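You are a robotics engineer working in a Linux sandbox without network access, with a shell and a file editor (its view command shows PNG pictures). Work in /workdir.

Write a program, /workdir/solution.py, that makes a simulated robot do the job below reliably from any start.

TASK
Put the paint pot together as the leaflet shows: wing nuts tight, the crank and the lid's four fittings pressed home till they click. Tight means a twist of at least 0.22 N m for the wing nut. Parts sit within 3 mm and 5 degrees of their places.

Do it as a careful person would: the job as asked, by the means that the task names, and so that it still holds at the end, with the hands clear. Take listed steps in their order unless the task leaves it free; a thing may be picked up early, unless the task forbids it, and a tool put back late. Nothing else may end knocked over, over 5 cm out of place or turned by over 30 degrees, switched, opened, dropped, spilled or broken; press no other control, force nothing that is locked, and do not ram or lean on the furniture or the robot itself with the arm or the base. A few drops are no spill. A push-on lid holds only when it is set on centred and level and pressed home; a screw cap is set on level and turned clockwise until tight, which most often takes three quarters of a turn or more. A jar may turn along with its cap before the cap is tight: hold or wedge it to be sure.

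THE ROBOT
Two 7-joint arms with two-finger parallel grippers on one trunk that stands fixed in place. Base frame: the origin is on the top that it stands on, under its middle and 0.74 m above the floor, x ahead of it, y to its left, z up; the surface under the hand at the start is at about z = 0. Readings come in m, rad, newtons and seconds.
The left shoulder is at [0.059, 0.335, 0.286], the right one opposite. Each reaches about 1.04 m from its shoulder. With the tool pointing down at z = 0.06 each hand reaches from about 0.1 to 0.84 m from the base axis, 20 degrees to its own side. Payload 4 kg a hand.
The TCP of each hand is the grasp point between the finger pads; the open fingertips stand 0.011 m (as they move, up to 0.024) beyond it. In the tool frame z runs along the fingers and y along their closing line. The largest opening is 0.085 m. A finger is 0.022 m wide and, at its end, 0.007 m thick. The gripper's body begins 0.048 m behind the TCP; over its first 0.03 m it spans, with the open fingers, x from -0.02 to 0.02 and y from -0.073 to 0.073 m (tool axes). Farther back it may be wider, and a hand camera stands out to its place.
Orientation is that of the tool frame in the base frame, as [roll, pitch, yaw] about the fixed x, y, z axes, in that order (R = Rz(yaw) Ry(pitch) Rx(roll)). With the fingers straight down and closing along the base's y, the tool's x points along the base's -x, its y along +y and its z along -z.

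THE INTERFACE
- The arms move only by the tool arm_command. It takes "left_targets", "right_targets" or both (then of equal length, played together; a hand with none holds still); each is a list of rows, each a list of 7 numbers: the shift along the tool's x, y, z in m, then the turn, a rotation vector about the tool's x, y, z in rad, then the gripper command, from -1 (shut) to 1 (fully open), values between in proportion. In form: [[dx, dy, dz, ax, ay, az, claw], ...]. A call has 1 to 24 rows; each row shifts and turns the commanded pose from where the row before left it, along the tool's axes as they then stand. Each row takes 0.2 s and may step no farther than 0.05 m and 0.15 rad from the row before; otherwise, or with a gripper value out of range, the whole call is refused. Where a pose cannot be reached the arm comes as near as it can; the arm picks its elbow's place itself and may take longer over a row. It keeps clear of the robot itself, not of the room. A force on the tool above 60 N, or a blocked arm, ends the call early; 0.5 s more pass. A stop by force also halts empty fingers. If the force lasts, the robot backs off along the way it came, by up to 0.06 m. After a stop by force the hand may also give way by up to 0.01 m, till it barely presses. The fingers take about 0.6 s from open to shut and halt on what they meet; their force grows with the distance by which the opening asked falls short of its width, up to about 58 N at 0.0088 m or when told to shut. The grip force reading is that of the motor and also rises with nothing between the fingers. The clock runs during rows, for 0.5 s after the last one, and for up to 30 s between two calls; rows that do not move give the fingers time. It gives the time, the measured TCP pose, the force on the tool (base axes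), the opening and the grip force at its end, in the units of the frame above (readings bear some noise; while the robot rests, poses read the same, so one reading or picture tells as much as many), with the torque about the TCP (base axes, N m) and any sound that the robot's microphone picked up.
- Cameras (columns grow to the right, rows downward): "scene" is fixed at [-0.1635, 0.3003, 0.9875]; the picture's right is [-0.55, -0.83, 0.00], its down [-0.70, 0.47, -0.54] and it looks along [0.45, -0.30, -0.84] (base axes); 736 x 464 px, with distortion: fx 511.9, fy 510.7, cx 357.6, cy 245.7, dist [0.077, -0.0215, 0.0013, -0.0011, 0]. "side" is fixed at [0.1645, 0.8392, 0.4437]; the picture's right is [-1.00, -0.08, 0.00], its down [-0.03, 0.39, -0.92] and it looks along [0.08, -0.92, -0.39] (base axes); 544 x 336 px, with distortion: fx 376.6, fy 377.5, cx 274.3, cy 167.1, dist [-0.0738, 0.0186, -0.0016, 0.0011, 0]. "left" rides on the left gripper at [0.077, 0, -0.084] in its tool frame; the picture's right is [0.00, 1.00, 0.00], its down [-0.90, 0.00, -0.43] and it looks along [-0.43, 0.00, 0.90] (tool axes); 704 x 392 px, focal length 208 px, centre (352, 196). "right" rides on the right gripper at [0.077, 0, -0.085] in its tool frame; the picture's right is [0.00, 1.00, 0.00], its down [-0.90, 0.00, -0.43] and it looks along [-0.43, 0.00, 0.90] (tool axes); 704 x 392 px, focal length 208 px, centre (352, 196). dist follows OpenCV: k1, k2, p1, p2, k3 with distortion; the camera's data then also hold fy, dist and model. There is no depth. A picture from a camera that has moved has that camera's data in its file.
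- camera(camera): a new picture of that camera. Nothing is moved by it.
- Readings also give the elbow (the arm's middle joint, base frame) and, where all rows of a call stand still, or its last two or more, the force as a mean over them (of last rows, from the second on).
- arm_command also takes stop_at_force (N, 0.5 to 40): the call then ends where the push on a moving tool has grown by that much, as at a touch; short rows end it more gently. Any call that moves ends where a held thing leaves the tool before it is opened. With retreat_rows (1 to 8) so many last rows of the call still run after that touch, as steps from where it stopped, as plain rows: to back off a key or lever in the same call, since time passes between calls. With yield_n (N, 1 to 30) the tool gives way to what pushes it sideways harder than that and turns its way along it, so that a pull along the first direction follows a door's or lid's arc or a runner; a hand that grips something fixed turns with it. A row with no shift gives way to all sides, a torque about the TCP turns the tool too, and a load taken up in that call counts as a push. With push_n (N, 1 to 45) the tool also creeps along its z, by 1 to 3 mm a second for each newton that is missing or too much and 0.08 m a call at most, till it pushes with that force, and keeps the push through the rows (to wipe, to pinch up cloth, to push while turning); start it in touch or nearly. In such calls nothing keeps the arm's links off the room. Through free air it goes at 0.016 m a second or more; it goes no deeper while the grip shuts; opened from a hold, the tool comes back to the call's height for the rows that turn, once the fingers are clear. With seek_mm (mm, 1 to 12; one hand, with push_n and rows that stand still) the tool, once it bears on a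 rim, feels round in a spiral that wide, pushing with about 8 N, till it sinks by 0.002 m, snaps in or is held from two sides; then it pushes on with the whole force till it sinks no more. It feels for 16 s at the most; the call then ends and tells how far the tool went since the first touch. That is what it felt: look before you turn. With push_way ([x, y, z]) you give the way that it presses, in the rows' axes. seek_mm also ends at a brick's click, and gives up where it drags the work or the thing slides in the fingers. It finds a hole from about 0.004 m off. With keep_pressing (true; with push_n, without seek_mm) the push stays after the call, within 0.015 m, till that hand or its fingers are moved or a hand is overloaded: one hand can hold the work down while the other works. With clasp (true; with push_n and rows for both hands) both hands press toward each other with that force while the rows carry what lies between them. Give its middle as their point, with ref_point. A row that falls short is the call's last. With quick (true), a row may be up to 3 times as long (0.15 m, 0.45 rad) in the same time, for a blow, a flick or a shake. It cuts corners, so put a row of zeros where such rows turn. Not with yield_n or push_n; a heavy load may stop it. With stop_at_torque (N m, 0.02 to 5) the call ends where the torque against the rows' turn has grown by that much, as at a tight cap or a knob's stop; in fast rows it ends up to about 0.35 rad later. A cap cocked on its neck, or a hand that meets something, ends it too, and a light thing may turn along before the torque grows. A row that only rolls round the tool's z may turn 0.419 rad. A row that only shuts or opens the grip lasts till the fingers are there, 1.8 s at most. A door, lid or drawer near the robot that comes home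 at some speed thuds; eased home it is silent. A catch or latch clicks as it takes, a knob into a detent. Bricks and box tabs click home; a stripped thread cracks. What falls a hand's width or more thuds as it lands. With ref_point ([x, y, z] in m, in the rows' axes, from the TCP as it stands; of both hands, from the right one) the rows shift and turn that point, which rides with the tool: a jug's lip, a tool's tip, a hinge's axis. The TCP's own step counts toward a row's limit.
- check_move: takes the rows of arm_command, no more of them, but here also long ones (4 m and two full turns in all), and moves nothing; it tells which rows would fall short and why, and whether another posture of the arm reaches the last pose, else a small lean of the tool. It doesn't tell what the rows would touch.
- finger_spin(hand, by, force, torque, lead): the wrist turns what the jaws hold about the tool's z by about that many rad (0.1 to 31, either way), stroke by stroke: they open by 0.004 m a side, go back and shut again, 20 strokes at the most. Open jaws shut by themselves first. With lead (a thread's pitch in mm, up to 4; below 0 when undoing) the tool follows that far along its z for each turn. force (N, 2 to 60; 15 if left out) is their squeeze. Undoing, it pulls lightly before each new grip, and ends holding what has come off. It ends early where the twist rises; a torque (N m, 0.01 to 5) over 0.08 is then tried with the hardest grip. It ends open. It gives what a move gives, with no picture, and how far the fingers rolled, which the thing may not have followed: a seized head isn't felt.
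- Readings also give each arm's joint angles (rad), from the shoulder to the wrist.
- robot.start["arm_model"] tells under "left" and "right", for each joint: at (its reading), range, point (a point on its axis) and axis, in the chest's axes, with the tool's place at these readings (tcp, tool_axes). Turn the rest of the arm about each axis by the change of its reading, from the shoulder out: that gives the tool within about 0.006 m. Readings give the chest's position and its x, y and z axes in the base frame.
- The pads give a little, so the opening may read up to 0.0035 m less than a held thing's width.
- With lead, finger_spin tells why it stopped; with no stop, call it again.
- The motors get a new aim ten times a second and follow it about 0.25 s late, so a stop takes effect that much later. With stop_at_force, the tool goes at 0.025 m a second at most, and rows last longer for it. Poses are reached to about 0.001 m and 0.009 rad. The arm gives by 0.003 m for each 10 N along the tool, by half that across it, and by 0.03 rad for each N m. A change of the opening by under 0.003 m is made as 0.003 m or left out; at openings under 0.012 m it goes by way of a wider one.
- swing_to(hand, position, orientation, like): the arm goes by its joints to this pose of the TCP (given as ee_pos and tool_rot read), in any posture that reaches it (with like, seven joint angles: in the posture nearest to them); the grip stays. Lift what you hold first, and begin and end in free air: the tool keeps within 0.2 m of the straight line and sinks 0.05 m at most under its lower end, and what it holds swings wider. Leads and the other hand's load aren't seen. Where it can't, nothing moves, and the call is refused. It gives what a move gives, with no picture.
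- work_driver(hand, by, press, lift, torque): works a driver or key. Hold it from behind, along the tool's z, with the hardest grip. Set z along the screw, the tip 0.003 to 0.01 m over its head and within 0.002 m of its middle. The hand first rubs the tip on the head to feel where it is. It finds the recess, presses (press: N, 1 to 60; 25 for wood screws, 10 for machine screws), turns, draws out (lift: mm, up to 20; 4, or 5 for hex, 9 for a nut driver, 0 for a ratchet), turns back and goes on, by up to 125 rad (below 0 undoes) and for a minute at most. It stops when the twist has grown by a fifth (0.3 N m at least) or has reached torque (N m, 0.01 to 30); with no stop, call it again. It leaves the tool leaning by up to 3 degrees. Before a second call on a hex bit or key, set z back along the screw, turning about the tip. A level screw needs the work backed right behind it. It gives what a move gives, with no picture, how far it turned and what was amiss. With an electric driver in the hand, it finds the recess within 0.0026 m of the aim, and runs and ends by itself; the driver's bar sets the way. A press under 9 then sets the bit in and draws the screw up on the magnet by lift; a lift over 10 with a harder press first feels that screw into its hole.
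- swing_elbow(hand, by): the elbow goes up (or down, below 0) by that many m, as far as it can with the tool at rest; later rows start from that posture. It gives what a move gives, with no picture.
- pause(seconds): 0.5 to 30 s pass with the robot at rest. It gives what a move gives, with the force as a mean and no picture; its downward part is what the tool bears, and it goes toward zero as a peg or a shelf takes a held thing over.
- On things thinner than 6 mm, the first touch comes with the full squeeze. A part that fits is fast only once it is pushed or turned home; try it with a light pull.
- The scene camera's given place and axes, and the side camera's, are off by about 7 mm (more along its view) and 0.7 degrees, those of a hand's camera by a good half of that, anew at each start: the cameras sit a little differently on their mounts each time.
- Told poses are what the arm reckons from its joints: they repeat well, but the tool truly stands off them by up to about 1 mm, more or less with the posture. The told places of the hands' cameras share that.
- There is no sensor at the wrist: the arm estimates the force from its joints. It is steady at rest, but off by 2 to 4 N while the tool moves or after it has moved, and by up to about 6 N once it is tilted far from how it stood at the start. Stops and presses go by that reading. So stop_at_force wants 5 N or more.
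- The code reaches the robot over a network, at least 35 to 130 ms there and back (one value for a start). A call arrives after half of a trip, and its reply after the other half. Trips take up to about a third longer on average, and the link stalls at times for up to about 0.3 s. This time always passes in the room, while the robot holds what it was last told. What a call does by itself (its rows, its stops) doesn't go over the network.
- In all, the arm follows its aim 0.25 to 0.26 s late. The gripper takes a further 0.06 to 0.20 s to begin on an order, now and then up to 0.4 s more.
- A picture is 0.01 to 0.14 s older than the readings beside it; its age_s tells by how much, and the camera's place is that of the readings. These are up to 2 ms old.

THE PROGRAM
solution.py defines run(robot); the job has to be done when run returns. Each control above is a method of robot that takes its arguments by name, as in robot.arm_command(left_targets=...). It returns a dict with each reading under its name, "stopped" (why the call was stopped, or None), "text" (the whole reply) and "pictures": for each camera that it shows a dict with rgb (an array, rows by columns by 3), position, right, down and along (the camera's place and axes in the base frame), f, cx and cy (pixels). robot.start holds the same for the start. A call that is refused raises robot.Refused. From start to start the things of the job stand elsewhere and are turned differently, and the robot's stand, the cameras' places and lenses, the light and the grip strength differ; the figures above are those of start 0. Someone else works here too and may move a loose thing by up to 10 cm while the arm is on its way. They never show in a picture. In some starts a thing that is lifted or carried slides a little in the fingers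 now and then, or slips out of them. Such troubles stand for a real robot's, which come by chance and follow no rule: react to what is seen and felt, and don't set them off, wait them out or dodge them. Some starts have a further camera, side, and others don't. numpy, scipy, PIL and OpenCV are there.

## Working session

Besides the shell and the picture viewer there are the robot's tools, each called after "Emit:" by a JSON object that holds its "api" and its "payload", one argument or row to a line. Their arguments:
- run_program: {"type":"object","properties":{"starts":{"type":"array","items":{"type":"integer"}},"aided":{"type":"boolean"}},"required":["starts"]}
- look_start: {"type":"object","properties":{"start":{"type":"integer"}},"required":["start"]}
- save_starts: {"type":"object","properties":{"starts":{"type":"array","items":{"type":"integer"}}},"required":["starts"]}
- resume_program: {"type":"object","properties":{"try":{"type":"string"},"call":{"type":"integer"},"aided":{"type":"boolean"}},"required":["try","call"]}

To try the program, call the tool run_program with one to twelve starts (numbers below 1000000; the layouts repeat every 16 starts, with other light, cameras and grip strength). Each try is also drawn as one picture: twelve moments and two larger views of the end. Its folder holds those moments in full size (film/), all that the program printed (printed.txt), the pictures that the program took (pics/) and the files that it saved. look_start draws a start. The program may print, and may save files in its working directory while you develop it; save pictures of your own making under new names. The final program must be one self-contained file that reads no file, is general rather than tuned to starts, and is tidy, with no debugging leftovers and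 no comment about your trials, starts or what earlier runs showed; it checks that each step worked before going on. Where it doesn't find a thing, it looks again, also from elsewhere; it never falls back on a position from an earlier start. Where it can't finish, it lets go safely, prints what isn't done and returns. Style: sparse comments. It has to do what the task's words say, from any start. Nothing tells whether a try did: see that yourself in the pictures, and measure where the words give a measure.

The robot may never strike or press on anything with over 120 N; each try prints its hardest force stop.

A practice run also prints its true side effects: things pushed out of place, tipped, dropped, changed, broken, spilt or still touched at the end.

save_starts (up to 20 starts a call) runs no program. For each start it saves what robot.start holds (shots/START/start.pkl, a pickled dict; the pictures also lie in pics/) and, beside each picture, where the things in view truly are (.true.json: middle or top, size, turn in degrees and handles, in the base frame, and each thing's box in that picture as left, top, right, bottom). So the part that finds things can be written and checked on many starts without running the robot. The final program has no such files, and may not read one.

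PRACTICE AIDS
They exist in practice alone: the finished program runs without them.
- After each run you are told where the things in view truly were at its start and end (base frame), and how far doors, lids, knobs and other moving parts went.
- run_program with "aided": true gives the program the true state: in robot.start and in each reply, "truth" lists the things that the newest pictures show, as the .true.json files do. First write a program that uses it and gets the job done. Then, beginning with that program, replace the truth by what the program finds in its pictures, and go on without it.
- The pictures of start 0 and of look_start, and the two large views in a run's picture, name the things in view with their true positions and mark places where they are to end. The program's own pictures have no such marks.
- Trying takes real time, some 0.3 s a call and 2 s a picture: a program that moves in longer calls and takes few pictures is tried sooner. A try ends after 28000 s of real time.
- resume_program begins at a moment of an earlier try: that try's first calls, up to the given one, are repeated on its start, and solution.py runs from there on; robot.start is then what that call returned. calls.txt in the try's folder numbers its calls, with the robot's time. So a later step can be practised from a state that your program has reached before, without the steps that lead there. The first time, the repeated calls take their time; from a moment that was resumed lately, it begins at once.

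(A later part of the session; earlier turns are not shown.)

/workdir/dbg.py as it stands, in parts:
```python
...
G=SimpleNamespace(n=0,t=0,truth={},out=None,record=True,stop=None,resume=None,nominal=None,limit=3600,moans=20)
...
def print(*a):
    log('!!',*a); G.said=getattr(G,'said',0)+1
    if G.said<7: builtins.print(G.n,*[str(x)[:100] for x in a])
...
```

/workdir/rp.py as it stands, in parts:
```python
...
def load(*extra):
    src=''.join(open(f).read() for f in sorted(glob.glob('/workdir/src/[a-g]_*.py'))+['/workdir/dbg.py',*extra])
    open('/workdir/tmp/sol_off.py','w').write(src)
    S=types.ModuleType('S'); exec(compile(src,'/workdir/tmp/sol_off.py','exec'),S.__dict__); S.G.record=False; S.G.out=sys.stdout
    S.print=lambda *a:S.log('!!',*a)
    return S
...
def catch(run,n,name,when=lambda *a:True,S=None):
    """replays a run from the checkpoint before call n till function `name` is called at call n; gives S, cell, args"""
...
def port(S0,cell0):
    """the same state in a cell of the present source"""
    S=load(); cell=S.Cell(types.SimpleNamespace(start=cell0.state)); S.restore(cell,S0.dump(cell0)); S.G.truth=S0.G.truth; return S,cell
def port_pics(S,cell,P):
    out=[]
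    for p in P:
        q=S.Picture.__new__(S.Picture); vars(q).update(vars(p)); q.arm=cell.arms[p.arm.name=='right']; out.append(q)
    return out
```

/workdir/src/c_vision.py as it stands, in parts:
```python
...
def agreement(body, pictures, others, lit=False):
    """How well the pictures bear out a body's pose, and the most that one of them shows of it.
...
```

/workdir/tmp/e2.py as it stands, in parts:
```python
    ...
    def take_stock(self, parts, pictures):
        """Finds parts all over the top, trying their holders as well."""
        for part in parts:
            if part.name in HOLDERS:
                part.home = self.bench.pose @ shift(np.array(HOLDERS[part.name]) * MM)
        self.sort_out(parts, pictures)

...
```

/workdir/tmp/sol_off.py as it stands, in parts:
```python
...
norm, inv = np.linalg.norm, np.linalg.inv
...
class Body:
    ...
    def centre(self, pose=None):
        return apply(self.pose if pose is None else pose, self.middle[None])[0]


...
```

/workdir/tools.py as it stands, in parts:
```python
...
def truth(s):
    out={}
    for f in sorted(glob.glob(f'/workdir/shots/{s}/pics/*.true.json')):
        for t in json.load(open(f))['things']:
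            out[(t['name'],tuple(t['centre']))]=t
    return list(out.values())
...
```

```bash
cd /workdir && cat src/g_job.py; cat rp.py; cat tmp/x51.py; cat tmp/ends.py
```

```text
# ---------------------------------------------------------------- the job

TIGHT = 0.33
PITCH = 1.25 * MM
NUT_DOWN = 9.5 * MM
FREE_TURNS = 5
FROM_ABOVE = {"nut": (0.0115, 0.037, [np.pi / 2, -np.pi / 2]), "gauge": (0.034, 0.04, circle(12)),
              "crank": (0.006, 0.02, [0, np.pi])}


def stand_over(cell, part, paths, gap):
    """Brings a hand to the start of the easiest of some tool paths, each of which begins above the part."""
    for _ in range(3):
        postures = []
        for arm in cell.arms:
            room = hand_room(arm.obstacles([part]), paths, gap, 0.01).min(1)
            free = np.flatnonzero(room > 0.001)
            if len(free):
                postures.append(arm.posture(paths[free], 60 * (0.01 - room[free]), haste=0.3))
        for posture in sorted(filter(None, postures), key=lambda posture: posture.cost)[:1]:
            with suppress(NoWay):
                posture.arm.travel(posture)
                posture.arm.open_to(gap)
                posture.arm.settle(posture.path[0])
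                return posture
    raise Setback(f"no hand reaches the {part.name}")


def set_heading(cell, part, turn, sunk=0.0):
    """Notes that a part on the lid has turned, and perhaps sunk."""
    part.seat = rise(-sunk) @ part.seat @ spin(Z, turn)
    cell.follow_base()


def read_heading(cell, part, picture):
    """Finds how a nut or the crank is turned; tells by how much that differs from what was thought."""
    if part.kind == "crank":
        earlier = part.pose
        fit({part: hinged(part, earlier, slack(0.7, 1, 0.2, 10))}, [picture], cell.known(), (8, 5, 3, 2, 1))
        turn = heading(inv(earlier) @ part.pose)
    else:
        turn = turn_of_wings(part, picture)
    set_heading(cell, part, turn)
    report(cell, part, "wings", np.degrees(turn), "heading %.0f" % np.degrees(heading(part.pose)), [t["yaw"] for t in G.truth.get(part.kind, [])])  #DEBUG
    return turn


def read_needle(cell, gauge):
    """Finds how the gauge is turned, from two sides on which its needle shows."""
    pictures, turns = [], []
    for _ in range(8):
        pictures.append(cell.glance(apply(gauge.pose, 0.042 * UP[None]), 0.12, pictures))
        cell.measure_base(pictures[-1:])
        turn = turn_of_needle(gauge, pictures[-1])
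        report(cell, gauge, "dial", [t["yaw"] + 225 for t in G.truth.get(gauge.kind, [])])  #DEBUG
        if turn is not None:
            for earlier in turns:
                if abs(wrap(turn - earlier)) < 4 * DEG:
                    return set_heading(cell, gauge, earlier + wrap(turn - earlier) / 2)
            turns.append(turn)
    raise Setback("the gauge's needle isn't seen well")


def hover_over(cell, part, sweep):
    """Brings open fingers over a part on the lid and looks at it; gives the arm and the pose round the part.

    Sweep tells how far the hand must then be free to turn clockwise.
    """
    depth, width, yaws = FROM_ABOVE[part.kind]
    for _ in range(4):
        starts = part.pose @ spin(Z, yaws) @ rise(depth + fingertip(width)) @ DOWN
        turning = spin(Z, np.linspace(0, sweep(part), 8))
        paths = np.array([[rise(0.05) @ start, *start @ turning] for start in starts])
        posture, planned = stand_over(cell, part, paths, width + 0.01), part.pose
        picture = posture.arm.picture()
        if not cell.measure_base([picture]):
            raise Setback("the pot isn't where it was")
        if part.kind == "gauge" or abs(read_heading(cell, part, picture)) < 0.2:
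            return posture.arm, part.pose @ inv(planned) @ posture.path[1]
    raise Setback(f"the {part.name} isn't seen well")


def go_round(arm, part, goal):
    arm.settle(rise(0.015) @ goal)
    arm.line(goal, stop_at_force=8)
    if norm(arm.tool[:3, 3] - goal[:3, 3]) > 0.003:
        arm.line(rise(0.05) @ goal)
        raise Setback(f"the fingers didn't get round the {part.name}")
    arm.settle(goal)


def turn_nut(cell, nut, turns):
    """Turns a nut down its stud till it has made so many turns in all, or is tight."""
    arm, goal = hover_over(cell, nut, lambda _: np.pi + 0.3)
    go_round(arm, nut, goal)
    roll = arm.joints[6]
    while True:
        stopped = arm.order("finger_spin", hand=arm.name, by=2 * np.pi, force=20, torque=TIGHT, lead=PITCH / MM)
        rolled = float(cell.state["text"].split("fingers rolled:")[1].split()[0])
        log("spin", nut.name, rolled, stopped, "dz %.1f" % ((arm.tool[2, 3] - goal[2, 3]) / MM), arm.reading("force"))  #DEBUG
        sunk = min(rolled / (2 * np.pi) * PITCH, nut.seat[2, 3] - NUT_DOWN)
        set_heading(cell, nut, -rolled, sunk)
        nut.turns += rolled / (2 * np.pi)
        nut.tight = "torque asked for" in (stopped or "") and nut.turns > FREE_TURNS - 1
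        if stopped or nut.turns > turns - 0.5:
            break
        goal = rise(-sunk) @ goal
        arm.rows([[0, 0, 0, 0, 0, (roll - arm.joints[6]) / 9]] * 9)
        arm.settle(goal)
    arm.line(rise(0.05) @ arm.tool)
    if stopped and not nut.tight:
        raise Setback(f"turning the {nut.name} was stopped: {stopped}")
    return rolled


def tighten_nuts(cell):
    """Tightens the nuts in turn, till none of them goes much farther."""
    nuts = [cell.parts[f"nut {number}"] for number in (1, 2, 3)]
    settled = 0
    for nut in nuts * 6:
        rolled = persist(cell, turn_nut, nut, nut.turns + 1)
        settled = 0 if not nut.tight else settled + 1 if rolled < 0.15 else 1
        if settled == len(nuts):
            return
    raise Setback("the wing nuts didn't come tight")


def point(cell, part, wanted):
    """Turns a part that sits loosely on the lid till it points the way that the leaflet shows."""
    def excess(_):
        return wrap(heading(part.seat) - wanted)

    width = FROM_ABOVE[part.kind][1]
    for _ in range(4):
        if part.kind == "gauge":
            read_needle(cell, part)
        arm, goal = hover_over(cell, part, excess)
        turn = excess(part)
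        if abs(turn) < 2 * DEG:
            return
        go_round(arm, part, goal)
        arm.open_to(width - 0.004)
        arm.line(goal @ spin(Z, turn), stop_at_force=15)
        set_heading(cell, part, heading(inv(goal @ DOWN) @ arm.tool @ DOWN))
        arm.open_to(width + 0.01)
        arm.line(rise(0.05) @ arm.tool)
    raise Setback(f"the {part.name} doesn't point the right way")


def press_home(cell, part):
    """Presses a fitting down with the shut fingertips till it clicks."""
    top = {"crank": 0.019}.get(part.kind, 2 * part.middle[2])
    for most in (48, 51, 54):
        if part.tight:
            return
        tips = shift(apply(part.pose, top * UP[None])[0] + fingertip(0) * UP) @ spin(Z, circle(12)) @ DOWN
        paths = rise([0.045, 0.02, -0.002]) @ tips[:, None]
        paths = paths[hand_room([part], paths[:, 1], 0) > 0.004]
        posture = stand_over(cell, part, paths, 0)
        arm, goal = posture.arm, posture.path[2]
        arm.settle(rise(0.008) @ goal)
        arm.line(rise(-0.004) @ goal, 0.003, stop_at_force=7)
        part.tight, depth = "snap" in cell.state["text"], 0.0
        log("press touch", part.name, "above %.1f" % ((arm.tool[2, 3] - goal[2, 3] - 0.002) / MM), arm.reading("force"))  #DEBUG
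        while not part.tight and depth < 0.05 and arm.reading("force")[2] < most:
            stopped = arm.rows([[0, 0, 0.002, 0, 0, 0]])
            part.tight, depth = "snap" in cell.state["text"], depth + 0.002
            if stopped:
                break
        log("pressed", part.name, part.tight, depth, "above %.1f" % ((arm.tool[2, 3] - goal[2, 3] - 0.002) / MM), arm.reading("force"))  #DEBUG
        arm.rows([[0, 0, -depth / 2 - 0.01, 0, 0, 0]] * 2)
        arm.line(posture.path[0])
    if not part.tight:
        raise Setback(f"the {part.name} didn't click")


def persist(cell, action, *arguments):
    for arm in cell.arms:
        arm.barred.clear()
    for attempt in range(3):
        checkpoint(cell, f"{action.__name__} {arguments[0].name} {attempt}")  #DEBUG
        try:
            if cell.doubt:
                cell.locate_base()
            return action(cell, *arguments)
        except Setback as setback:
            print(setback)
            recover(cell)
            if attempt == 2:
                raise


def put_in(cell, place):
    part = cell.parts[place.name]
    install(cell, place)
    cell.fix(part)
    if part.kind == "lid":
        cell.rebase(part)
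    elif part.kind != "stirrer":
        height = np.clip(part.seat[2, 3] - place.local[2, 3], -0.002, 0.002) * (part.kind in SMALL_KINDS)
        part.seat = rise(height) @ place.local @ spin(Z, heading(part.seat))
        cell.follow_base()
    return part


def put_on_nut(cell, place):
    persist(cell, turn_nut, put_in(cell, place), FREE_TURNS)


def put_in_fitting(cell, place):
    part = put_in(cell, place)
    if place.turn is not None:
        persist(cell, point, part, place.turn * DEG)
    persist(cell, press_home, part)


def leaflet():
    """The steps in their order, each as a name and what to do."""
    def steps(action, *places):
        return [(place.name, partial(action, place=place)) for place in places]

    return [
        *steps(put_in, Place("liner", (0, 0, 8), 92, early=6), Place("stirrer", (0, 0, 12), 93),
               Place("gasket", (0, 0, 100), 10, early=6, hover=90), Place("lid", (0, 0, 106), 60)),
        *steps(put_in, *(Place(f"washer {k}", (*stud, 6), 20, early=3) for k, stud in enumerate(STUDS, 1))),
        *steps(put_on_nut, *(Place(f"nut {k}", (*stud, 17), 9) for k, stud in enumerate(STUDS, 1))),
        ("tightening the wing nuts", tighten_nuts),
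        *steps(put_in_fitting, Place("tube", (*PORTS["white"], -74), 90), Place("coupler", (*PORTS["blue"], 4), 12),
               Place("valve", (*PORTS["red"], 4), 12), Place("gauge", (*PORTS["black"], 4), 12, turn=135),
               Place("crank", (0, 0, 47.5), 12.5, turn=-90))]


def withdraw(cell):
    """Lays down what is still held and takes the hands out of the way."""
    for arm in cell.arms * 2:
        try:
            if arm.load:
                put_aside(cell, arm)
            arm.park()
        except Setback as setback:
            print(setback)
    if cell.holder:
        with suppress(Setback):
            cell.holder.line(rise(-cell.holder.tool[2, 3]) @ cell.holder.tool, stop_at_force=7)
            let_go(cell.holder, 0.1)


def work(cell):
    steps = leaflet()
    try:
        if cell.bench.pose is None:
            cell.explore()
        while cell.done < len(steps):
            steps[cell.done][1](cell)
            cell.done += 1
    except Setback as setback:
        print(f"Gave up: {setback}. Not done: {', '.join(name for name, _ in steps[cell.done:])}.")
    checkpoint(cell, "end")  #DEBUG
    withdraw(cell)


def run(robot):
    work(Cell(robot))
"""offline helpers: S=load(); cell=at(S,run,tag) gives a cell whose robot replays the recorded replies"""
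import pickle,glob,types,sys,base64,os,numpy as np,cv2
def load(*extra):
    src=''.join(open(f).read() for f in sorted(glob.glob('/workdir/src/[a-g]_*.py'))+['/workdir/dbg.py',*extra])
    open('/workdir/tmp/sol_off.py','w').write(src)
    S=types.ModuleType('S'); exec(compile(src,'/workdir/tmp/sol_off.py','exec'),S.__dict__); S.G.record=False; S.G.out=sys.stdout
    S.print=lambda *a:S.log('!!',*a)
    return S
def full(run):
    return run if os.path.isdir(run) else sorted(glob.glob('/workdir/runs/'+run))[-1]
def stream(path):
    out=[]
    with open(path,'rb') as f:
        while True:
            try: out.append(pickle.load(f))
            except EOFError: return out
def replies(run): return stream(full(run)+'/replies.pk')
def checks(run): return stream(full(run)+'/checks.pk')
import functools
@functools.lru_cache(None)
def files(run):
    F=sorted(glob.glob(full(run)+'/pics/*.png'),key=lambda f:int(os.path.basename(f).split('_')[0]))
    N=[n for n,name,k,r in replies(run) if name=='camera']
    return dict(zip(N,F[len(F)-len(N):]))
def rgb(run,n): return cv2.imread(files(run)[n])[...,::-1].copy()
class End(BaseException): pass
class Replay:
    class Refused(Exception): pass
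    def __init__(s,run,n,loose=False):
        s.run,s.R=run,replies(run); s.first=s.R[1][0]-1
        s.R[0]=(s.first,)+s.R[0][1:]
        s.i=n-s.first; s.start=[r for _,name,_,r in s.R[:s.i+1] if isinstance(r,dict) and 'left_ee_pos' in r][-1]
    def __getattr__(s,name):
        def call(**k):
            s.i+=1
            if s.i>=len(s.R): raise End('end of record')
            n,nm,kk,r=s.R[s.i]
            if nm!=name or set(k)!=set(kk): raise End('diverged at %d: %s %s vs recorded %s %s'%(n,name,list(k),nm,list(kk)))
            if isinstance(r,str): raise s.Refused(r)
            if name=='camera': r=dict(r,pictures={c:dict(p,rgb=rgb(s.run,n)) for c,p in r['pictures'].items()})
            return r
        return call
def at(S,run,tag=None,k=0):
    d=[d for t,d in checks(run) if t.startswith(tag)][k] if tag else None
    S.G.n=0
    cell=S.Cell(S.Proxy(Replay(run,d['n'] if d else 0)))
    if d: S.restore(cell,d)
    return cell
def resume(*specs):
    """specs: RUN:TAG[:STOP]"""
    L=[]
    for spec in specs:
        run,tag,*stop=spec.split(':'); d=[d for t,d in checks(run) if t.startswith(tag)][0]
        t=[r['t'] for n,_,_,r in replies(run) if n<=d['n'] and isinstance(r,dict) and 't' in r][-1]
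        L.append((t,stop[0] if stop else None,base64.b64encode(pickle.dumps(d)).decode())); print('resume',os.path.basename(full(run)),'call',d['n'],t)
    open('/workdir/tmp/opt.py','w').write('G.resume=%r\n'%L)
if __name__=='__main__':
    if sys.argv[1]=='resume': resume(*sys.argv[2:]); os.system('./build.sh dbg.py tmp/opt.py')
    else:
        S=load(); cell=at(S,*sys.argv[1:3])
        try: S.work(cell)
        except End as e: print(e)
def own(run):
    """the run's own program, silent"""
    import io
    S=types.ModuleType('S'); exec(compile(open(full(run)+'/solution.py').read(),full(run)+'/solution.py','exec'),S.__dict__); S.G.record=False; S.print=lambda *a:0
    S.G.out=io.StringIO(); S.G.stop=None; return S
class Hit(BaseException): pass
def catch(run,n,name,when=lambda *a:True,S=None):
    """replays a run from the checkpoint before call n till function `name` is called at call n; gives S, cell, args"""
    S=S or own(run); d=[d for t,d in checks(run) if d['n']<=n and (d['n']<n or t[-1]=='0')]; d=d[-1] if d else None
    S.G.n=0; cell=S.Cell(S.Proxy(Replay(run,d['n'] if d else 0)))
    if d: restore_from=S.restore(cell,d)
    holder,attr=(getattr(S,name.split('.')[0]),name.split('.')[1]) if '.' in name else (S,name)
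    old=getattr(holder,attr); got=[]
    def hook(*a,**k):
        if S.G.n>=n and when(*a): got.append((a,k)); raise Hit
        return old(*a,**k)
    setattr(holder,attr,hook)
    tag=[t for t,x in checks(run) if d and x['n']==d['n']]
    try: S.work(cell)
    except Hit: pass
    finally: setattr(holder,attr,old)
    return S,cell,got[0][0]
def port(S0,cell0):
    """the same state in a cell of the present source"""
    S=load(); cell=S.Cell(types.SimpleNamespace(start=cell0.state)); S.restore(cell,S0.dump(cell0)); S.G.truth=S0.G.truth; return S,cell
def port_pics(S,cell,P):
    out=[]
    for p in P:
        q=S.Picture.__new__(S.Picture); vars(q).update(vars(p)); q.arm=cell.arms[p.arm.name=='right']; out.append(q)
    return out
import sys; sys.path.insert(0,'/workdir')
from see import *
S,cell,a=catch('035_start51',20,'Cell.sort_out')
pics=a[2]; print(len(pics),[p.pose[:3,3].round(2).tolist() for p in pics]); print(cell.bench.pose.round(3))
tube=cell.parts['tube']; print(tube.centre())
for p in pics: print(np.round(S.agreement(tube,[p],cell.known()),2),end=' ')
known=cell.known(list(cell.parts.values()))
T=[tile(S,cell,tube,p,half=60) for p in pics[-3:]]
S.fit({tube: S.slack(150 * tube.reach, 2, 0.2 / tube.reach, 15)}, pics, known, S.REACHES[2:])
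print(tube.centre(),S.lean(tube.pose),S.agreement(tube,pics,known),S.distances(known,S.apply(tube.pose,tube.skin)).min())
T+=[tile(S,cell,tube,p,half=60) for p in pics[-3:]]
liner=cell.parts['liner']; liner.pose=S.shift([0.351,-0.322,0.012]); print(S.agreement(liner,pics,known))
T+=[tile(S,cell,liner,p,half=100) for p in pics[-3:]]
sheet(T,3)
import sys; sys.path.insert(0,'/workdir')
from see import *
import io, collections
S=load(); S.G.out=io.StringIO(); MM=1e-3; norm=np.linalg.norm
LO,HI,ADD=map(float,sys.argv[1:4])
def widths(c,p,others):
    view=c.centre()-p.pose[:3,3]; view/=norm(view); side=np.cross(c.pose[:3,2],view); s=norm(side)
    outs=np.arange(9*abs(view@c.pose[:3,2])/s+11,20.1,0.5)
    if len(outs)<3: return np.nan,0
    across=np.arange(-7.5,7.6,0.25); W=[]
    for sign in(-1,1):
        pts=S.apply(c.pose,np.outer(21+sign*outs,S.UP)*MM)[:,None]+across[:,None]*MM*side/s
        rgb=p.colours(p.project(pts.reshape(-1,3))[0].reshape(len(outs),-1,2)).mean(0)
        y=(rgb[...,0]-rgb[...,2])/(rgb.max(-1)+ADD)
        pk=np.quantile(y[14:-14],0.7); w=0
        for half in (y[:31],y[30:][::-1]):
            bg=half[:3].mean()
            w+=np.maximum.accumulate(S.ramp((half-bg)/max(pk-bg,0.05),LO,HI)).sum()*0.25 if pk-bg>0.2 else np.nan
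        W.append(w)
    return W[0]-W[1],len(outs),W
import warnings; warnings.simplefilter('ignore')
import pickle
if not os.path.exists('tmp/ends.pk'): 
    D=[]
    for run in sorted(glob.glob('/workdir/runs/03[1-5]_*')):
        L=[]
        for c,cell,part,pics in cases(S,os.path.basename(run),lambda c:c['name']=='coupler' and c['what'] in('confirm','held','hover')):
            if not c['truth'].get('coupler') or (c['what']=='held' and L and L[-1][0]=='D'): continue
            L.append((c['what'][0] if c['what']!='held' else 'D',part.pose,[(p.pose,p.lens,p.rgb) for p in pics],c['truth']['coupler'][0]['tilt'] if c['what']=='held' else '',c['n']))
        if L: D.append((run[-11:].replace('_start',':'),L))
    pickle.dump(D,open('tmp/ends.pk','wb'))
part=S.make_parts()['coupler']
class P(S.Picture):
    pose=None
    def __init__(s,*a): s.pose,s.lens,s.rgb=a
for run,L in pickle.load(open('tmp/ends.pk','rb')):
    out=[]
    for w,part.pose,pics,t,n in L:
        r=[widths(part,P(*p),[]) for p in pics]
        out.append('%s %s %s'%(w,' '.join('%.1f/%d'%x[:2] if x[1] else '.' for x in r),t))
    print(run,'| '.join(out))
```

```bash
cd /workdir && sed -n 225,470p src/c_vision.py; cat see.py; cat dbg.py
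```

```text
    """The body from above as it rests: for each tone, points that have it and points just outside."""
    pose = body.rests[rest]
    shown = [piece for piece in body.pieces + body.marks if piece.tone]
    corners = apply(pose, np.vstack([piece.corners for piece in shown]))
    step = 0.0015 if body.reach < 0.1 else 0.003
    xs, ys = (np.arange(corners[:, k].min() - 0.009, corners[:, k].max() + 0.009, step) for k in (X, Y))
    ground = np.stack(np.meshgrid(xs, ys, 0.0), -1).reshape(-1, 3)
    heights, tones = np.zeros(len(ground)), np.full(len(ground), "", object)
    for piece in shown:
        span = apply(pose, piece.corners)
        near = np.flatnonzero((np.abs(ground - span.mean(0)) < np.ptp(span, axis=0))[:, :2].all(1))
        for height in np.arange(span[:, 2].max(), span[:, 2].min() - 0.0001, -0.002):
            near = near[heights[near] < height + 0.0001]
            inside = near[piece.distance(apply(inv(pose), ground[near] + height * UP)) < 0.0002]
            heights[inside], tones[inside] = height, "grey" if piece.tone in ("white", "steel") else piece.tone
    groups = []
    for tone in sorted(set(tones) - {""}):
        own = np.where(tones == tone, heights, -1).reshape(len(ys), len(xs))
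        close, wide = (cv2.dilate(own, cv2.getStructuringElement(cv2.MORPH_ELLIPSE, (size, size))).ravel()
                       for size in (3, 2 * round(0.0075 / step) + 1))
        picks = [np.flatnonzero(tones == tone), np.flatnonzero((close < 0) & (wide >= 0))]
        if len(picks[0]) >= 12:
            picks = [np.random.default_rng(0).permutation(pick)[:40] for pick in picks]
            groups.append((tone, *(ground[pick] + np.outer(z[pick], UP) for pick, z in zip(picks, (heights, wide)))))
    return groups


class Search:
    """Lays pictures onto level planes over an area and slides the patterns of bodies across them."""

    def __init__(self, pictures, low, high, screens, floors=FLOORS):
        self.pictures, self.low, self.floors = pictures, np.array(low), floors
        self.shape = tuple(((np.array(high) - low) / CELL).astype(int))
        self.tones, self.layer = lru_cache(maxsize=5)(self.tones), lru_cache(maxsize=60)(self.layer)
        self.grounds, self.free = [], []
        for picture in pictures:
            height, width = picture.rgb.shape[:2]
            pixels = np.stack(np.meshgrid(np.arange(1.5, width, 4), np.arange(1.5, height, 4), 1.0), -1)
            rays = pixels.reshape(-1, 3) @ (picture.pose[:3, :3] @ inv(picture.lens)).T
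            eye = picture.pose[:3, 3]
            self.grounds.append(eye + rays * ((eye[2] - BOARD_TOP - 0.003) / np.maximum(-rays[:, 2:], 0.05)))
            self.free.append(~in_line_of_sight(*picture.spheres, eye, self.grounds[-1]).any(1) & (rays[:, 2] < -0.1))
        self.leave_out(screens)

    def leave_out(self, bodies):
        """Blanks the pixels that these bodies account for."""
        self.masks = []
        for picture, ground, free in zip(self.pictures, self.grounds, self.free):
            free[free] = ~hidden(bodies, picture.pose[:3, 3], ground[free])
            mask = cv2.resize(255 * free.reshape(len(picture.rgb) // 4, -1).astype(np.uint8), picture.rgb.shape[1::-1])
            self.masks.append(255 * (mask > 215).astype(np.uint8))
        self.layer.cache_clear()

    def tones(self, tone):
        return [(255 * likeness(p.rgb.astype(np.float32), tone, *p.light)).astype(np.uint8) for p in self.pictures]

    def layer(self, tone, level):
        grid = np.array([[0, CELL, self.low[0]], [CELL, 0, self.low[1]], [0, 0, level * LAYER], [0, 0, 1]])
        images = map(np.minimum, self.tones(tone), self.masks) if tone else self.masks
        total = np.zeros(self.shape, np.float32)
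        for picture, image in zip(self.pictures, images):
            if picture.pose[2, 3] > level * LAYER + 0.03:
                total += cv2.warpPerspective(image, picture.lens @ (inv(picture.pose) @ grid)[:3], self.shape[::-1],
                                             flags=cv2.INTER_LINEAR | cv2.WARP_INVERSE_MAP)
        return total / (self.layer(None, level) + 60) if tone else total

    def mean_at(self, tone, points):
        def overlap(offsets):
            return tuple(slice(max(k, 0), max(size + k, 0)) for k, size in zip(offsets, self.shape))

        total = np.zeros(self.shape, np.float32)
        for i, j, level in np.round(points / [CELL, CELL, LAYER]).astype(int).tolist():
            total[overlap((-i, -j))] += self.layer(tone, level)[overlap((i, j))]
        return total / len(points)

    def guesses(self, body, rest, floor, turns=None):
        """Likely poses of a body in one of its rests, with their scores, the best first."""
        if turns is None:
            upright = body.round and abs(body.rests[rest][2, 2]) > 0.99
            turns = circle(1 if upright else int(np.clip(body.reach * 900, 20, 60)))
        best, best_turn = np.zeros(self.shape, np.float32), np.zeros(self.shape)
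        for turn in turns:
            place, score = rise(floor) @ spin(Z, turn), 1.0
            for tone, inside, outside in pattern(body, rest):
                score *= 0.1 + np.maximum(self.mean_at(tone, apply(place, inside))
                                          - self.mean_at(tone, apply(place, outside)), 0)
            best_turn[score > best] = turn
            best = np.maximum(best, score)
        best **= 1 / len(pattern(body, rest))
        peaks = np.argwhere((best == cv2.dilate(best, np.ones((7, 7)))) & (best > 0.18))
        return [(best[i, j], shift([*(self.low + [i * CELL, j * CELL]), floor])
                 @ spin(Z, best_turn[i, j]) @ body.rests[rest])
                for i, j in sorted(peaks.tolist(), key=lambda peak: -best[tuple(peak)])[:15]]


def candidates(part, search, known, earlier, tries):
    """Fitted poses of a part with their merits, starting from earlier poses and from new guesses."""
    found, reaches = [], REACHES if part.kind == "liner" else REACHES[2:]
    for rest in [None, *range(len(part.rests))]:
        guesses = [(0.3, pose) for pose in earlier if rest is None]
        for floor in () if rest is None else search.floors:
            guesses += [(score, pose) for score, pose in search.guesses(part, rest, floor)
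                        if -0.007 < distances(known, apply(pose, part.skin)).min() < 0.011][:tries]
        for score, part.pose in guesses:
            fit({part: slack(150 * part.reach, 2, 0.2 / part.reach, 15)}, search.pictures, known, reaches)
            match, share = agreement(part, search.pictures, known, lit=True)
            if match > 0.35 and share > 0.25 and -0.005 < distances(known, apply(part.pose, part.skin)).min() < 0.012:
                misled = sum(norm(spot - part.centre()) < 0.025 for spot in part.false_leads)
                on_pot = match > PLAIN and part.centre()[2] > 0.1
                merit = match + 0.3 * score + 0.15 * on_pot - 0.1 * misled
                found.append(SimpleNamespace(merit=merit, match=match, pose=part.pose, kind=part.kind))
        if part.reach > 0.06 and any(option.match > PLAIN + 0.05 for option in found):
            break
    return found


def identify(parts, searches, known):
    """Gives each of the parts the pose that the pictures bear out best, or None."""
    options = []
    for kind in dict.fromkeys(part.kind for part in parts):
        alike = [part for part in parts if part.kind == kind]
        earlier = [pose for part in alike for pose in (part.pose, part.home) if pose is not None]
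        for search in searches:
            options += candidates(alike[0], search, known, earlier, 1 + len(alike) + 3 * (kind in ("liner", "crank")))
            earlier = []
    left, settled = list(parts), [body for body in known if getattr(body, "kind", None) in ("nut", "washer")]
    for option in sorted(options, key=lambda option: -option.merit):
        for part in [part for part in left if part.kind == option.kind][:1]:
            if distances(settled, apply(option.pose, part.skin)).min() > -0.002 and all(
                    norm(other.centre() - part.centre(option.pose)) > 0.01 for other in settled):
                part.pose = option.pose
                part.option = option  #DEBUG
                settled.append(part)
                left.remove(part)
    for part in left:
        part.pose = None
    return options  #DEBUG


def polish(part, pictures, others, random):
    """Refits a part from poses round its own and keeps the best; returns how well that agrees."""
    small, slender = part.kind in [*SMALL_KINDS, "washer"], part.kind in SMALL_KINDS[:2]
    best, score = part.pose, -1.0
    for attempt in range(60 if small else 8):
        if attempt >= (10 if small else 2) and score > PLAIN + 0.15:
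            break
        scale = min(attempt, 1) if attempt < 10 else 1 + attempt % 4
        nudge = random.normal(size=6) * slack(2, 2.5, 0.25 / part.reach) * np.repeat([scale ** 0.5, scale], 3)
        part.pose = shift(part.centre(best)) @ screw(nudge) @ shift(-part.centre(best)) @ best
        part.pose = part.pose @ rise(0.01 * random.normal() * slender * (attempt % 2))
        fit({part: slack(4, tip=0.2 / part.reach)}, pictures, others, (4, 2, 1, 1))
        match, share = agreement(part, pictures, others)
        if attempt == 0 or (match > score + 0.015 and share > 0.3):
            best, score = part.pose, match
    part.pose = best
    if part.kind == "coupler" and end_for_end(part, pictures):
        part.pose = best @ rise(2 * part.middle[2]) @ spin(X, np.pi)
    fit({part: slack(2, tip=0.1 / part.reach)}, pictures, others, (2, 1, 1))
    return agreement(part, pictures, others, lit=True)[0]


def fit_between_pads(part, pads, pictures, others, random, margin):
    """Refits a held part, which counts as not having turned unless the pictures clearly show that it has."""
    before = part.pose
    fit({part: hinged(part, pads, FIRM_GRIP)}, pictures, others, (3, 2, 1, 1))
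    best, score = part.pose, agreement(part, pictures, others)[0] + margin
    for attempt in range(40):
        if attempt > 3 and score > PLAIN + 0.15 - 0.003 * attempt:
            break
        part.pose = pads @ screw(random.normal(size=6) * LOOSE_GRIP * (attempt / 8) ** 0.5) @ inv(pads) @ before
        fit({part: hinged(part, pads, LOOSE_GRIP)}, pictures, others, REACHES[-4 - (part.reach > 0.06):])
        fit({part: hinged(part, pads, LOOSE_GRIP)}, pictures, others, (1, 1))
        slide = unscrew(inv(pads) @ part.pose @ inv(before) @ pads)
        axis = pads[:3, :3].T @ before[:3, 2]
        slide[3:] -= axis * (axis @ slide[3:]) * part.round
        match = agreement(part, pictures, others)[0] - 0.1 * norm(slide[3:]) - 15 * norm(slide[:3])
        if match > score and (np.abs(slide) < 5 * LOOSE_GRIP).all():
            best, score = part.pose, match
    part.pose = best


def brass_width(picture, middles, side):
    """How wide in mm the brass is that shows along some points, measured to either side of them."""
    points = middles[:, None] + np.arange(-7.5, 7.6, 0.25)[:, None] * MM * side
    rgb = picture.colours(picture.project(points.reshape(-1, 3))[0].reshape(len(middles), -1, 2)).mean(0)
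    warmth = (rgb[:, 0] - rgb[:, 2]) / (rgb.max(1) + 15)
    halves = np.array([warmth[:31], warmth[:29:-1]])
    ground, brass = halves[:, :3].mean(1, keepdims=True), np.quantile(warmth[14:-14], 0.7)
    if brass < ground.max() + 0.2:
        return None
    return 0.25 * np.maximum.accumulate(ramp((halves - ground) / (brass - ground), 0.3, 0.6), 1).sum()


def end_for_end(coupler, pictures):
    """Whether the end taken for the coupler's stem is in truth its thicker top."""
    votes = 0.0
    for picture in pictures:
        view, axis = coupler.centre() - picture.pose[:3, 3], coupler.pose[:3, 2]
        side = np.cross(axis, view)
        clear = np.arange(min(9 * abs(view @ axis) / (norm(side) + 1e-9), 9) + 11, 20.1, 0.5) * MM
        stem, top = (brass_width(picture, coupler.centre() + np.outer(way * clear, axis), side / norm(side))
                     for way in (-1, 1))
        if stem and top and len(clear) > 2:
            votes += np.clip(stem - top, -2, 2) * len(clear) ** 3
        log("ends", stem, top, len(clear))  #DEBUG
    return votes > 0


def lay_down(part, pictures, others, floors):
    """Puts a part into the nearest of its rests, if the pictures allow that."""
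    free, match = part.pose, agreement(part, pictures, others)[0]
    tip = min((lean(rest) - lean(free) for rest in part.rests), key=abs)
    axis = np.cross(UP, free[:3, 2])
    pose = shift(part.centre()) @ screw(np.r_[0, 0, 0, axis * tip / (norm(axis) + 1e-9)]) @ shift(-part.centre()) @ free
    drop = min(np.array(floors) - apply(pose, part.corners)[:, 2].min(), key=abs)
    if abs(tip) < 0.3 and abs(drop) < 0.004:
        part.pose = rise(drop) @ pose
        fit({part: slack(2, 0.1, 0.1, 5)}, pictures, others, (3, 2, 1, 1), drift=slack(0.7, tip=0.1), anchored=False)
        if agreement(part, pictures, others)[0] < 0.88 * match:
            part.pose = free
            fit({part: slack(1, tip=0.05 / part.reach)}, pictures, others, (1, 1))


def bearing(picture, pose, lines, merit):
    """The turn about a pose's z at which the colours along one of some lines of points have the most merit."""
    turns = circle(360)
    pixels = picture.project(apply(pose @ spin(Z, turns), lines.reshape(-1, 3)).reshape(-1, 3))[0]
    colours = picture.colours(pixels.reshape(360, -1, 2)).reshape(360, *lines.shape)
    scores = gaussian_filter1d(merit(colours).max(1), 2, mode="wrap")
    log("bearing %.0f peak %.2f median %.2f" % (np.degrees(turns[scores.argmax()]), scores.max(), np.median(scores)))  #DEBUG
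    return wrap(turns[scores.argmax()])


def turn_of_wings(nut, picture):
    def warmth(rgb):
        return ramp((rgb[..., :2].min(-1) - rgb[..., 2]) / (rgb.max(-1) + 15), 0.1, 0.3).mean(-1)

    wings = np.array([list(product((-17, -15, -13, 13, 15, 17), (-1.5, 0, 1.5), (10, 14, 18)))]) * MM
    return wrap(2 * bearing(picture, nut.pose, wings, warmth)) / 2


def turn_of_needle(gauge, picture):
    """The turn of the gauge's needle from where it was thought to point, or None if glare hides it."""
    along, across = np.arange(2, 14), np.arange(-2.4, 2.5, 0.3)
    lines = np.array([[(x, y, 40) for x in along] for y in across]) * MM
    turn = bearing(picture, gauge.pose, lines[3:-3], lambda rgb: -np.quantile(rgb.mean(-1), 0.7, axis=-1))
"""see.py RUN:N[:WHAT] ... : draws recorded fits (tmp/v.png)"""
import sys; sys.path.insert(0,'/workdir')
from harvest import *
def tile(S,cell,part,pic,size=300,half=None,plain=False):
    c=pic.project(part.centre()[None]); h=half or max(22,1.5*part.reach*pic.lens[0,0]/c[1][0,2]); c=c[0][0]; z=size/2/h
    M=np.array([[z,0,size/2-z*c[0]],[0,z,size/2-z*c[1]]]); im=cv2.warpAffine(pic.rgb,M,(size,size),flags=cv2.INTER_CUBIC)
    if not plain:
        for p in pic.project(S.apply(part.pose,S.outline(part,pic,cell.known())[0]))[0]: cv2.circle(im,tuple(np.round(M@[*p,1]).astype(int).tolist()),1,(0,255,0),-1)
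    return im
def sheet(tiles,cols=4):
    tiles=tiles+[0*tiles[0]]*(-len(tiles)%cols)
    cv2.imwrite('/workdir/tmp/v.png',np.vstack([np.hstack(tiles[i:i+cols]) for i in range(0,len(tiles),cols)])[...,::-1])
def one(S,run,n,what=None):
    return list(cases(S,run,lambda c:c['n']==n and what in(None,c['what'])))[-1]
if __name__=='__main__':
    T=[]; S=load()
    for a in sys.argv[1:]:
        run,n,*what=a.split(':'); c,cell,part,pics=one(S,run,int(n),*what)
        T+=[tile(S,cell,part,p) for p in pics]
    sheet(T)


# ---- development only
import sys, pickle, time, builtins, traceback, base64
np.set_printoptions(precision=4, suppress=True, linewidth=250)
TN={'pot liner':'liner','paint stirrer':'stirrer','lid gasket':'gasket','pot lid':'lid','paint pot':'pot','pickup tube':'tube','nylon washer':'washer','wing nut':'nut','pressure gauge':'gauge','relief valve':'valve','air coupler':'coupler','stirrer crank':'crank'}
G=SimpleNamespace(n=0,t=0,truth={},out=None,record=True,stop=None,resume=None,nominal=None,limit=3600,moans=20)
def log(*a):
    if G.out is None: G.out=open('log.txt','a')
    builtins.print('%4d %5.0f %4.0f'%(G.n,G.t,time.process_time()),*[round(float(x),2) if isinstance(x,(float,np.floating)) else x for x in a],file=G.out,flush=True)
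def print(*a):
    log('!!',*a); G.said=getattr(G,'said',0)+1
    if G.said<7: builtins.print(G.n,*[str(x)[:100] for x in a])
def report(cell,part,what,*a):
    T=G.truth.get(part.kind); e=''
    if T and part.pose is not None:
        t=min(T,key=lambda t:norm(part.centre()-t['centre'])); e='err %s tilt %.0f/%d'%(((part.centre()-t['centre'])*1000).round(1),np.degrees(lean(part.pose)),t['tilt'])
    if G.record and what in('held','confirm','sits','hover','wings','dial') and part.pose is not None:
        f=sys._getframe(1)
        while not({'pictures','picture'}&set(f.f_locals)): f=f.f_back
        P=f.f_locals.get('pictures') or [f.f_locals['picture']]
        with open('cases.pk','ab') as o: pickle.dump(dict(n=G.n,what=what,name=part.name,dump=dump(cell),state={k:v for k,v in cell.state.items() if k not in('pictures','truth','text')},pics=[(p.arm.name,p.n,p.spheres) for p in P],truth={k:G.truth.get(k) for k in(part.kind,'pot','lid')},nominal=G.nominal),o)
    log(what,part.name,None if part.pose is None else part.centre().round(3),*a,e)
class Done(Exception): pass
def dump(cell):
    return dict(parts={n:(p.pose,p.seat,p.last,p.turns,p.tight,list(p.false_leads),p.home) for n,p in cell.parts.items()},bench=cell.bench.pose,base=cell.base.name,
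      cell={k:v for k,v in vars(cell).items() if k not in('robot','state','parts','bench','stand','unexplored','arms','base')},
      arms=[dict({k:v for k,v in vars(a).items() if k in('claw','grip','width','mount','troubles','origin','aim','barred')},load=a.load and a.load.name) for a in cell.arms],n=G.n)
def restore(cell,d):
    for n,v in d['parts'].items(): p=cell.parts[n]; p.pose,p.seat,p.last,p.turns,p.tight,p.false_leads,p.home=(*v,*([],None)[len(v)-5:])
    cell.bench.pose=d['bench']; cell.unexplored=[]; cell.base=cell.parts[d['base']]; vars(cell).update(d['cell']); G.n=d['n']
    for a,v in zip(cell.arms,d['arms']): vars(a).update(v); a.load=a.load and cell.parts[a.load]
def checkpoint(cell,tag):
    log('== CHECK',tag)
    if G.record:
        with open('checks.pk','ab') as f: pickle.dump((tag,dump(cell)),f)
    if G.stop and tag.startswith(G.stop): raise Done
def _picture(arm,old=Arm.picture):
    p=old(arm); p.n=G.n; return p
def close_on(arm,part,move,leeway,old=close_on):
    G.nominal=inv(move.grasp); return old(arm,part,move,leeway)
Arm.picture=_picture
class Proxy:
    def __init__(s,r): s.r,s.Refused,s.start=r,r.Refused,r.start; s.keep('start',{},r.start)
    def keep(s,name,k,r):
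        if isinstance(r,dict):
            G.t=r.get('t',G.t)
            for kind in {t['name'] for t in r.get('truth') or []}&set(TN): G.truth[TN[kind]]=[t for t in r['truth'] if t['name']==kind]
            x=[l for l in r.get('text','').split('\n') if l.startswith('heard')]
            if x or (r.get('stopped') and 'as was asked' not in r['stopped']): log('  >>',name,x,(r.get('stopped') or '')[:200])
            r=dict(r,pictures={c:{a:b for a,b in p.items() if a!='rgb'} for c,p in (r.get('pictures') or {}).items()})
        if G.record:
            with open('replies.pk','ab') as f: pickle.dump((G.n,name,k,r),f)
    def __getattr__(s,name):
        def call(**k):
            G.n+=1
            if G.t>G.limit or getattr(G,'said',0)>G.moans: log('LIMIT'); raise Done
            try: r=getattr(s.r,name)(**k)
            except s.Refused as e: s.keep(name,k,str(e)); raise
            s.keep(name,k,r); return r
        return call
def run(robot):
    cell=Cell(Proxy(robot))
    if G.resume:
        t,G.stop,d=min(G.resume,key=lambda r:abs(r[0]-robot.start['t'])); restore(cell,pickle.loads(base64.b64decode(d)))
    try: globals().get('experiment',work)(cell)
    except Done: pass
    except Exception: builtins.print(traceback.format_exc()[-300:]); log(traceback.format_exc())
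    builtins.print('steps done',cell.done,'t',G.t,'cpu %.0f'%time.process_time())
```

```bash
cd /workdir && cat > tmp/stock.py <<'EOF'
import sys; sys.path.insert(0,'/workdir')
from see import *
import io,time
for run in sys.argv[1:]:
    S0,cell0,a=catch(run,5,'Cell.sort_out')
    S,cell=port(S0,cell0) if hasattr(list(cell0.parts.values())[0],'home') else (None,None)
    if S is None:
        for p in cell0.parts.values(): p.home=None
        S0.dump=load().dump
        S,cell=port(S0,cell0)
    S.G.out=io.StringIO()
    pics=port_pics(S,cell,a[2]); t=time.time()
    cell.take_stock(list(cell.parts.values()),pics)
    out=[]
    for part in cell.parts.values():
        T=S.G.truth.get(part.kind)
        if part.pose is None: out.append(part.name+':None'); continue
        e=min(np.linalg.norm(part.centre()-t['centre']) for t in T) if T else np.nan
        if not e<0.006: out.append('%s:err%.0f(%.2f)'%(part.name,e*1000,part.option.match))
    print(run,len(pics),'tall',[None if cell.parts[n].pose is None else round(S.agreement(cell.parts[n],pics,[])[0],2) for n in('liner','stirrer','tube')],out,'%.0fs'%(time.time()-t),flush=True)
EOF
(timeout 560 python3 tmp/stock.py 035_start51 035_start50 035_start62 035_start53 035_start57 035_start59 > tmp/o1 2>&1 &
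timeout 560 python3 tmp/stock.py 035_start64 035_start65 035_start68 035_start70 035_start72 035_start77 > tmp/o2 2>&1; wait); cat tmp/o1 tmp/o2
```

```text
035_start51 8 tall [None, np.float64(0.68), np.float64(0.67)] ['liner:None'] 25s
035_start50 8 tall [np.float64(0.57), np.float64(0.64), np.float64(0.62)] [] 24s
035_start62 8 tall [np.float64(0.71), np.float64(0.62), np.float64(0.63)] ['crank:err7(0.58)'] 21s
035_start53 8 tall [np.float64(0.66), np.float64(0.68), np.float64(0.64)] [] 23s
035_start57 8 tall [np.float64(0.64), np.float64(0.58), np.float64(0.71)] ['crank:err7(0.63)'] 25s
035_start59 8 tall [np.float64(0.63), np.float64(0.6), np.float64(0.65)] [] 21s
035_start64 8 tall [np.float64(0.62), np.float64(0.63), np.float64(0.57)] [] 20s
035_start65 8 tall [np.float64(0.65), None, np.float64(0.62)] ['stirrer:None'] 25s
035_start68 8 tall [np.float64(0.63), np.float64(0.66), np.float64(0.62)] [] 20s
035_start70 8 tall [None, np.float64(0.68), np.float64(0.66)] ['liner:None'] 30s
035_start72 8 tall [np.float64(0.59), np.float64(0.59), np.float64(0.56)] [] 24s
035_start77 8 tall [np.float64(0.64), np.float64(0.61), np.float64(0.58)] [] 25s
```

```bash
cd /workdir && for r in 035_start51 035_start70 035_start65; do echo $r; grep -E "sorted (liner|stirrer|tube)|explored (liner|stirrer|tube)" runs/$r/log.txt | head -8 | cut -c1-150; done
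```

```text
035_start51
  20    54   10 sorted liner None False 
  20    54   38 sorted stirrer [ 0.159 -0.119  0.09 ] 0.75 err [-2.1 -0.8  1. ] tilt 0/0
  20    54   38 sorted tube [ 0.4   -0.349  0.019] 0.36 err [ -4.9 135.6 -52.7] tilt 84/0
  46   144   48 explored stirrer [ 0.16  -0.118  0.09 ] 0.72 err [-0.5 -0.2  1.2] tilt 0/0
  46   144   48 explored tube [ 0.401 -0.349  0.018] 0.35 err [ -4.2 135.9 -53.9] tilt 84/0
  63   198   63 sorted liner [ 0.351 -0.322  0.061] 0.71 err [-0.3  0.2  0.3] tilt 1/0
  63   198   96 sorted stirrer [ 0.16  -0.118  0.09 ] 0.68 err [-0.7 -0.4  0.5] tilt 1/0
  63   198   96 sorted tube [ 0.401 -0.348  0.018] 0.37 err [ -4.2 136.7 -53.9] tilt 84/0
035_start70
  21    44    8 sorted liner [ 0.383 -0.267  0.062] 0.68 err [ 2.4 -1.1  0.5] tilt 0/0
  21    44   31 sorted stirrer [ 0.221 -0.095  0.09 ] 0.69 err [ 1.8 -1.1  0.8] tilt 0/0
  21    44   31 sorted tube [ 0.458 -0.437  0.072] 0.8 err [ 2.9 -1.7  0. ] tilt 1/0
  52   143   39 explored liner [ 0.381 -0.267  0.062] 0.67 err [ 0.4 -0.9  0.8] tilt 0/0
  52   143   39 explored stirrer [ 0.219 -0.094  0.09 ] 0.69 err [ 0.1 -0.4  0.7] tilt 0/0
  52   143   39 explored tube [ 0.456 -0.436  0.073] 0.8 err [ 1.3 -1.3  0.6] tilt 2/0
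  59   159   41 sorted liner [ 0.381 -0.267  0.061] 0.77 err [ 0.1 -0.6 -0.1] tilt 1/0
  97   218   47 sorted stirrer [ 0.219 -0.095  0.09 ] 0.72 err [ 0.5 -0.7  1.2] tilt 0/0
035_start65
  24    57    8 sorted liner [ 0.471 -0.363  0.061] 0.66 err [-0.9  0.4 -0.5] tilt 0/0
  24    57   34 sorted stirrer None False 
  24    57   34 sorted tube [ 0.455 -0.485  0.071] 0.76 err [-0.5 -0.  -0.7] tilt 1/0
  55   154   43 explored liner [ 0.472 -0.363  0.061] 0.66 err [0.1 0.1 0. ] tilt 0/0
  55   154   43 explored tube [ 0.456 -0.485  0.072] 0.73 err [ 0.5 -0.5  0.4] tilt 1/0
  62   171   45 sorted liner [ 0.472 -0.363  0.061] 0.76 err [0.1 0.2 0.1] tilt 1/0
 108   255   89 sorted stirrer [ 0.496 -0.577  0.09 ] 0.61 err [ 1.1 -0.9  0.7] tilt 0/0
 108   255   89 sorted tube [ 0.454 -0.485  0.073] 0.75 err [-0.7 -0.2  0.6] tilt 1/0
```

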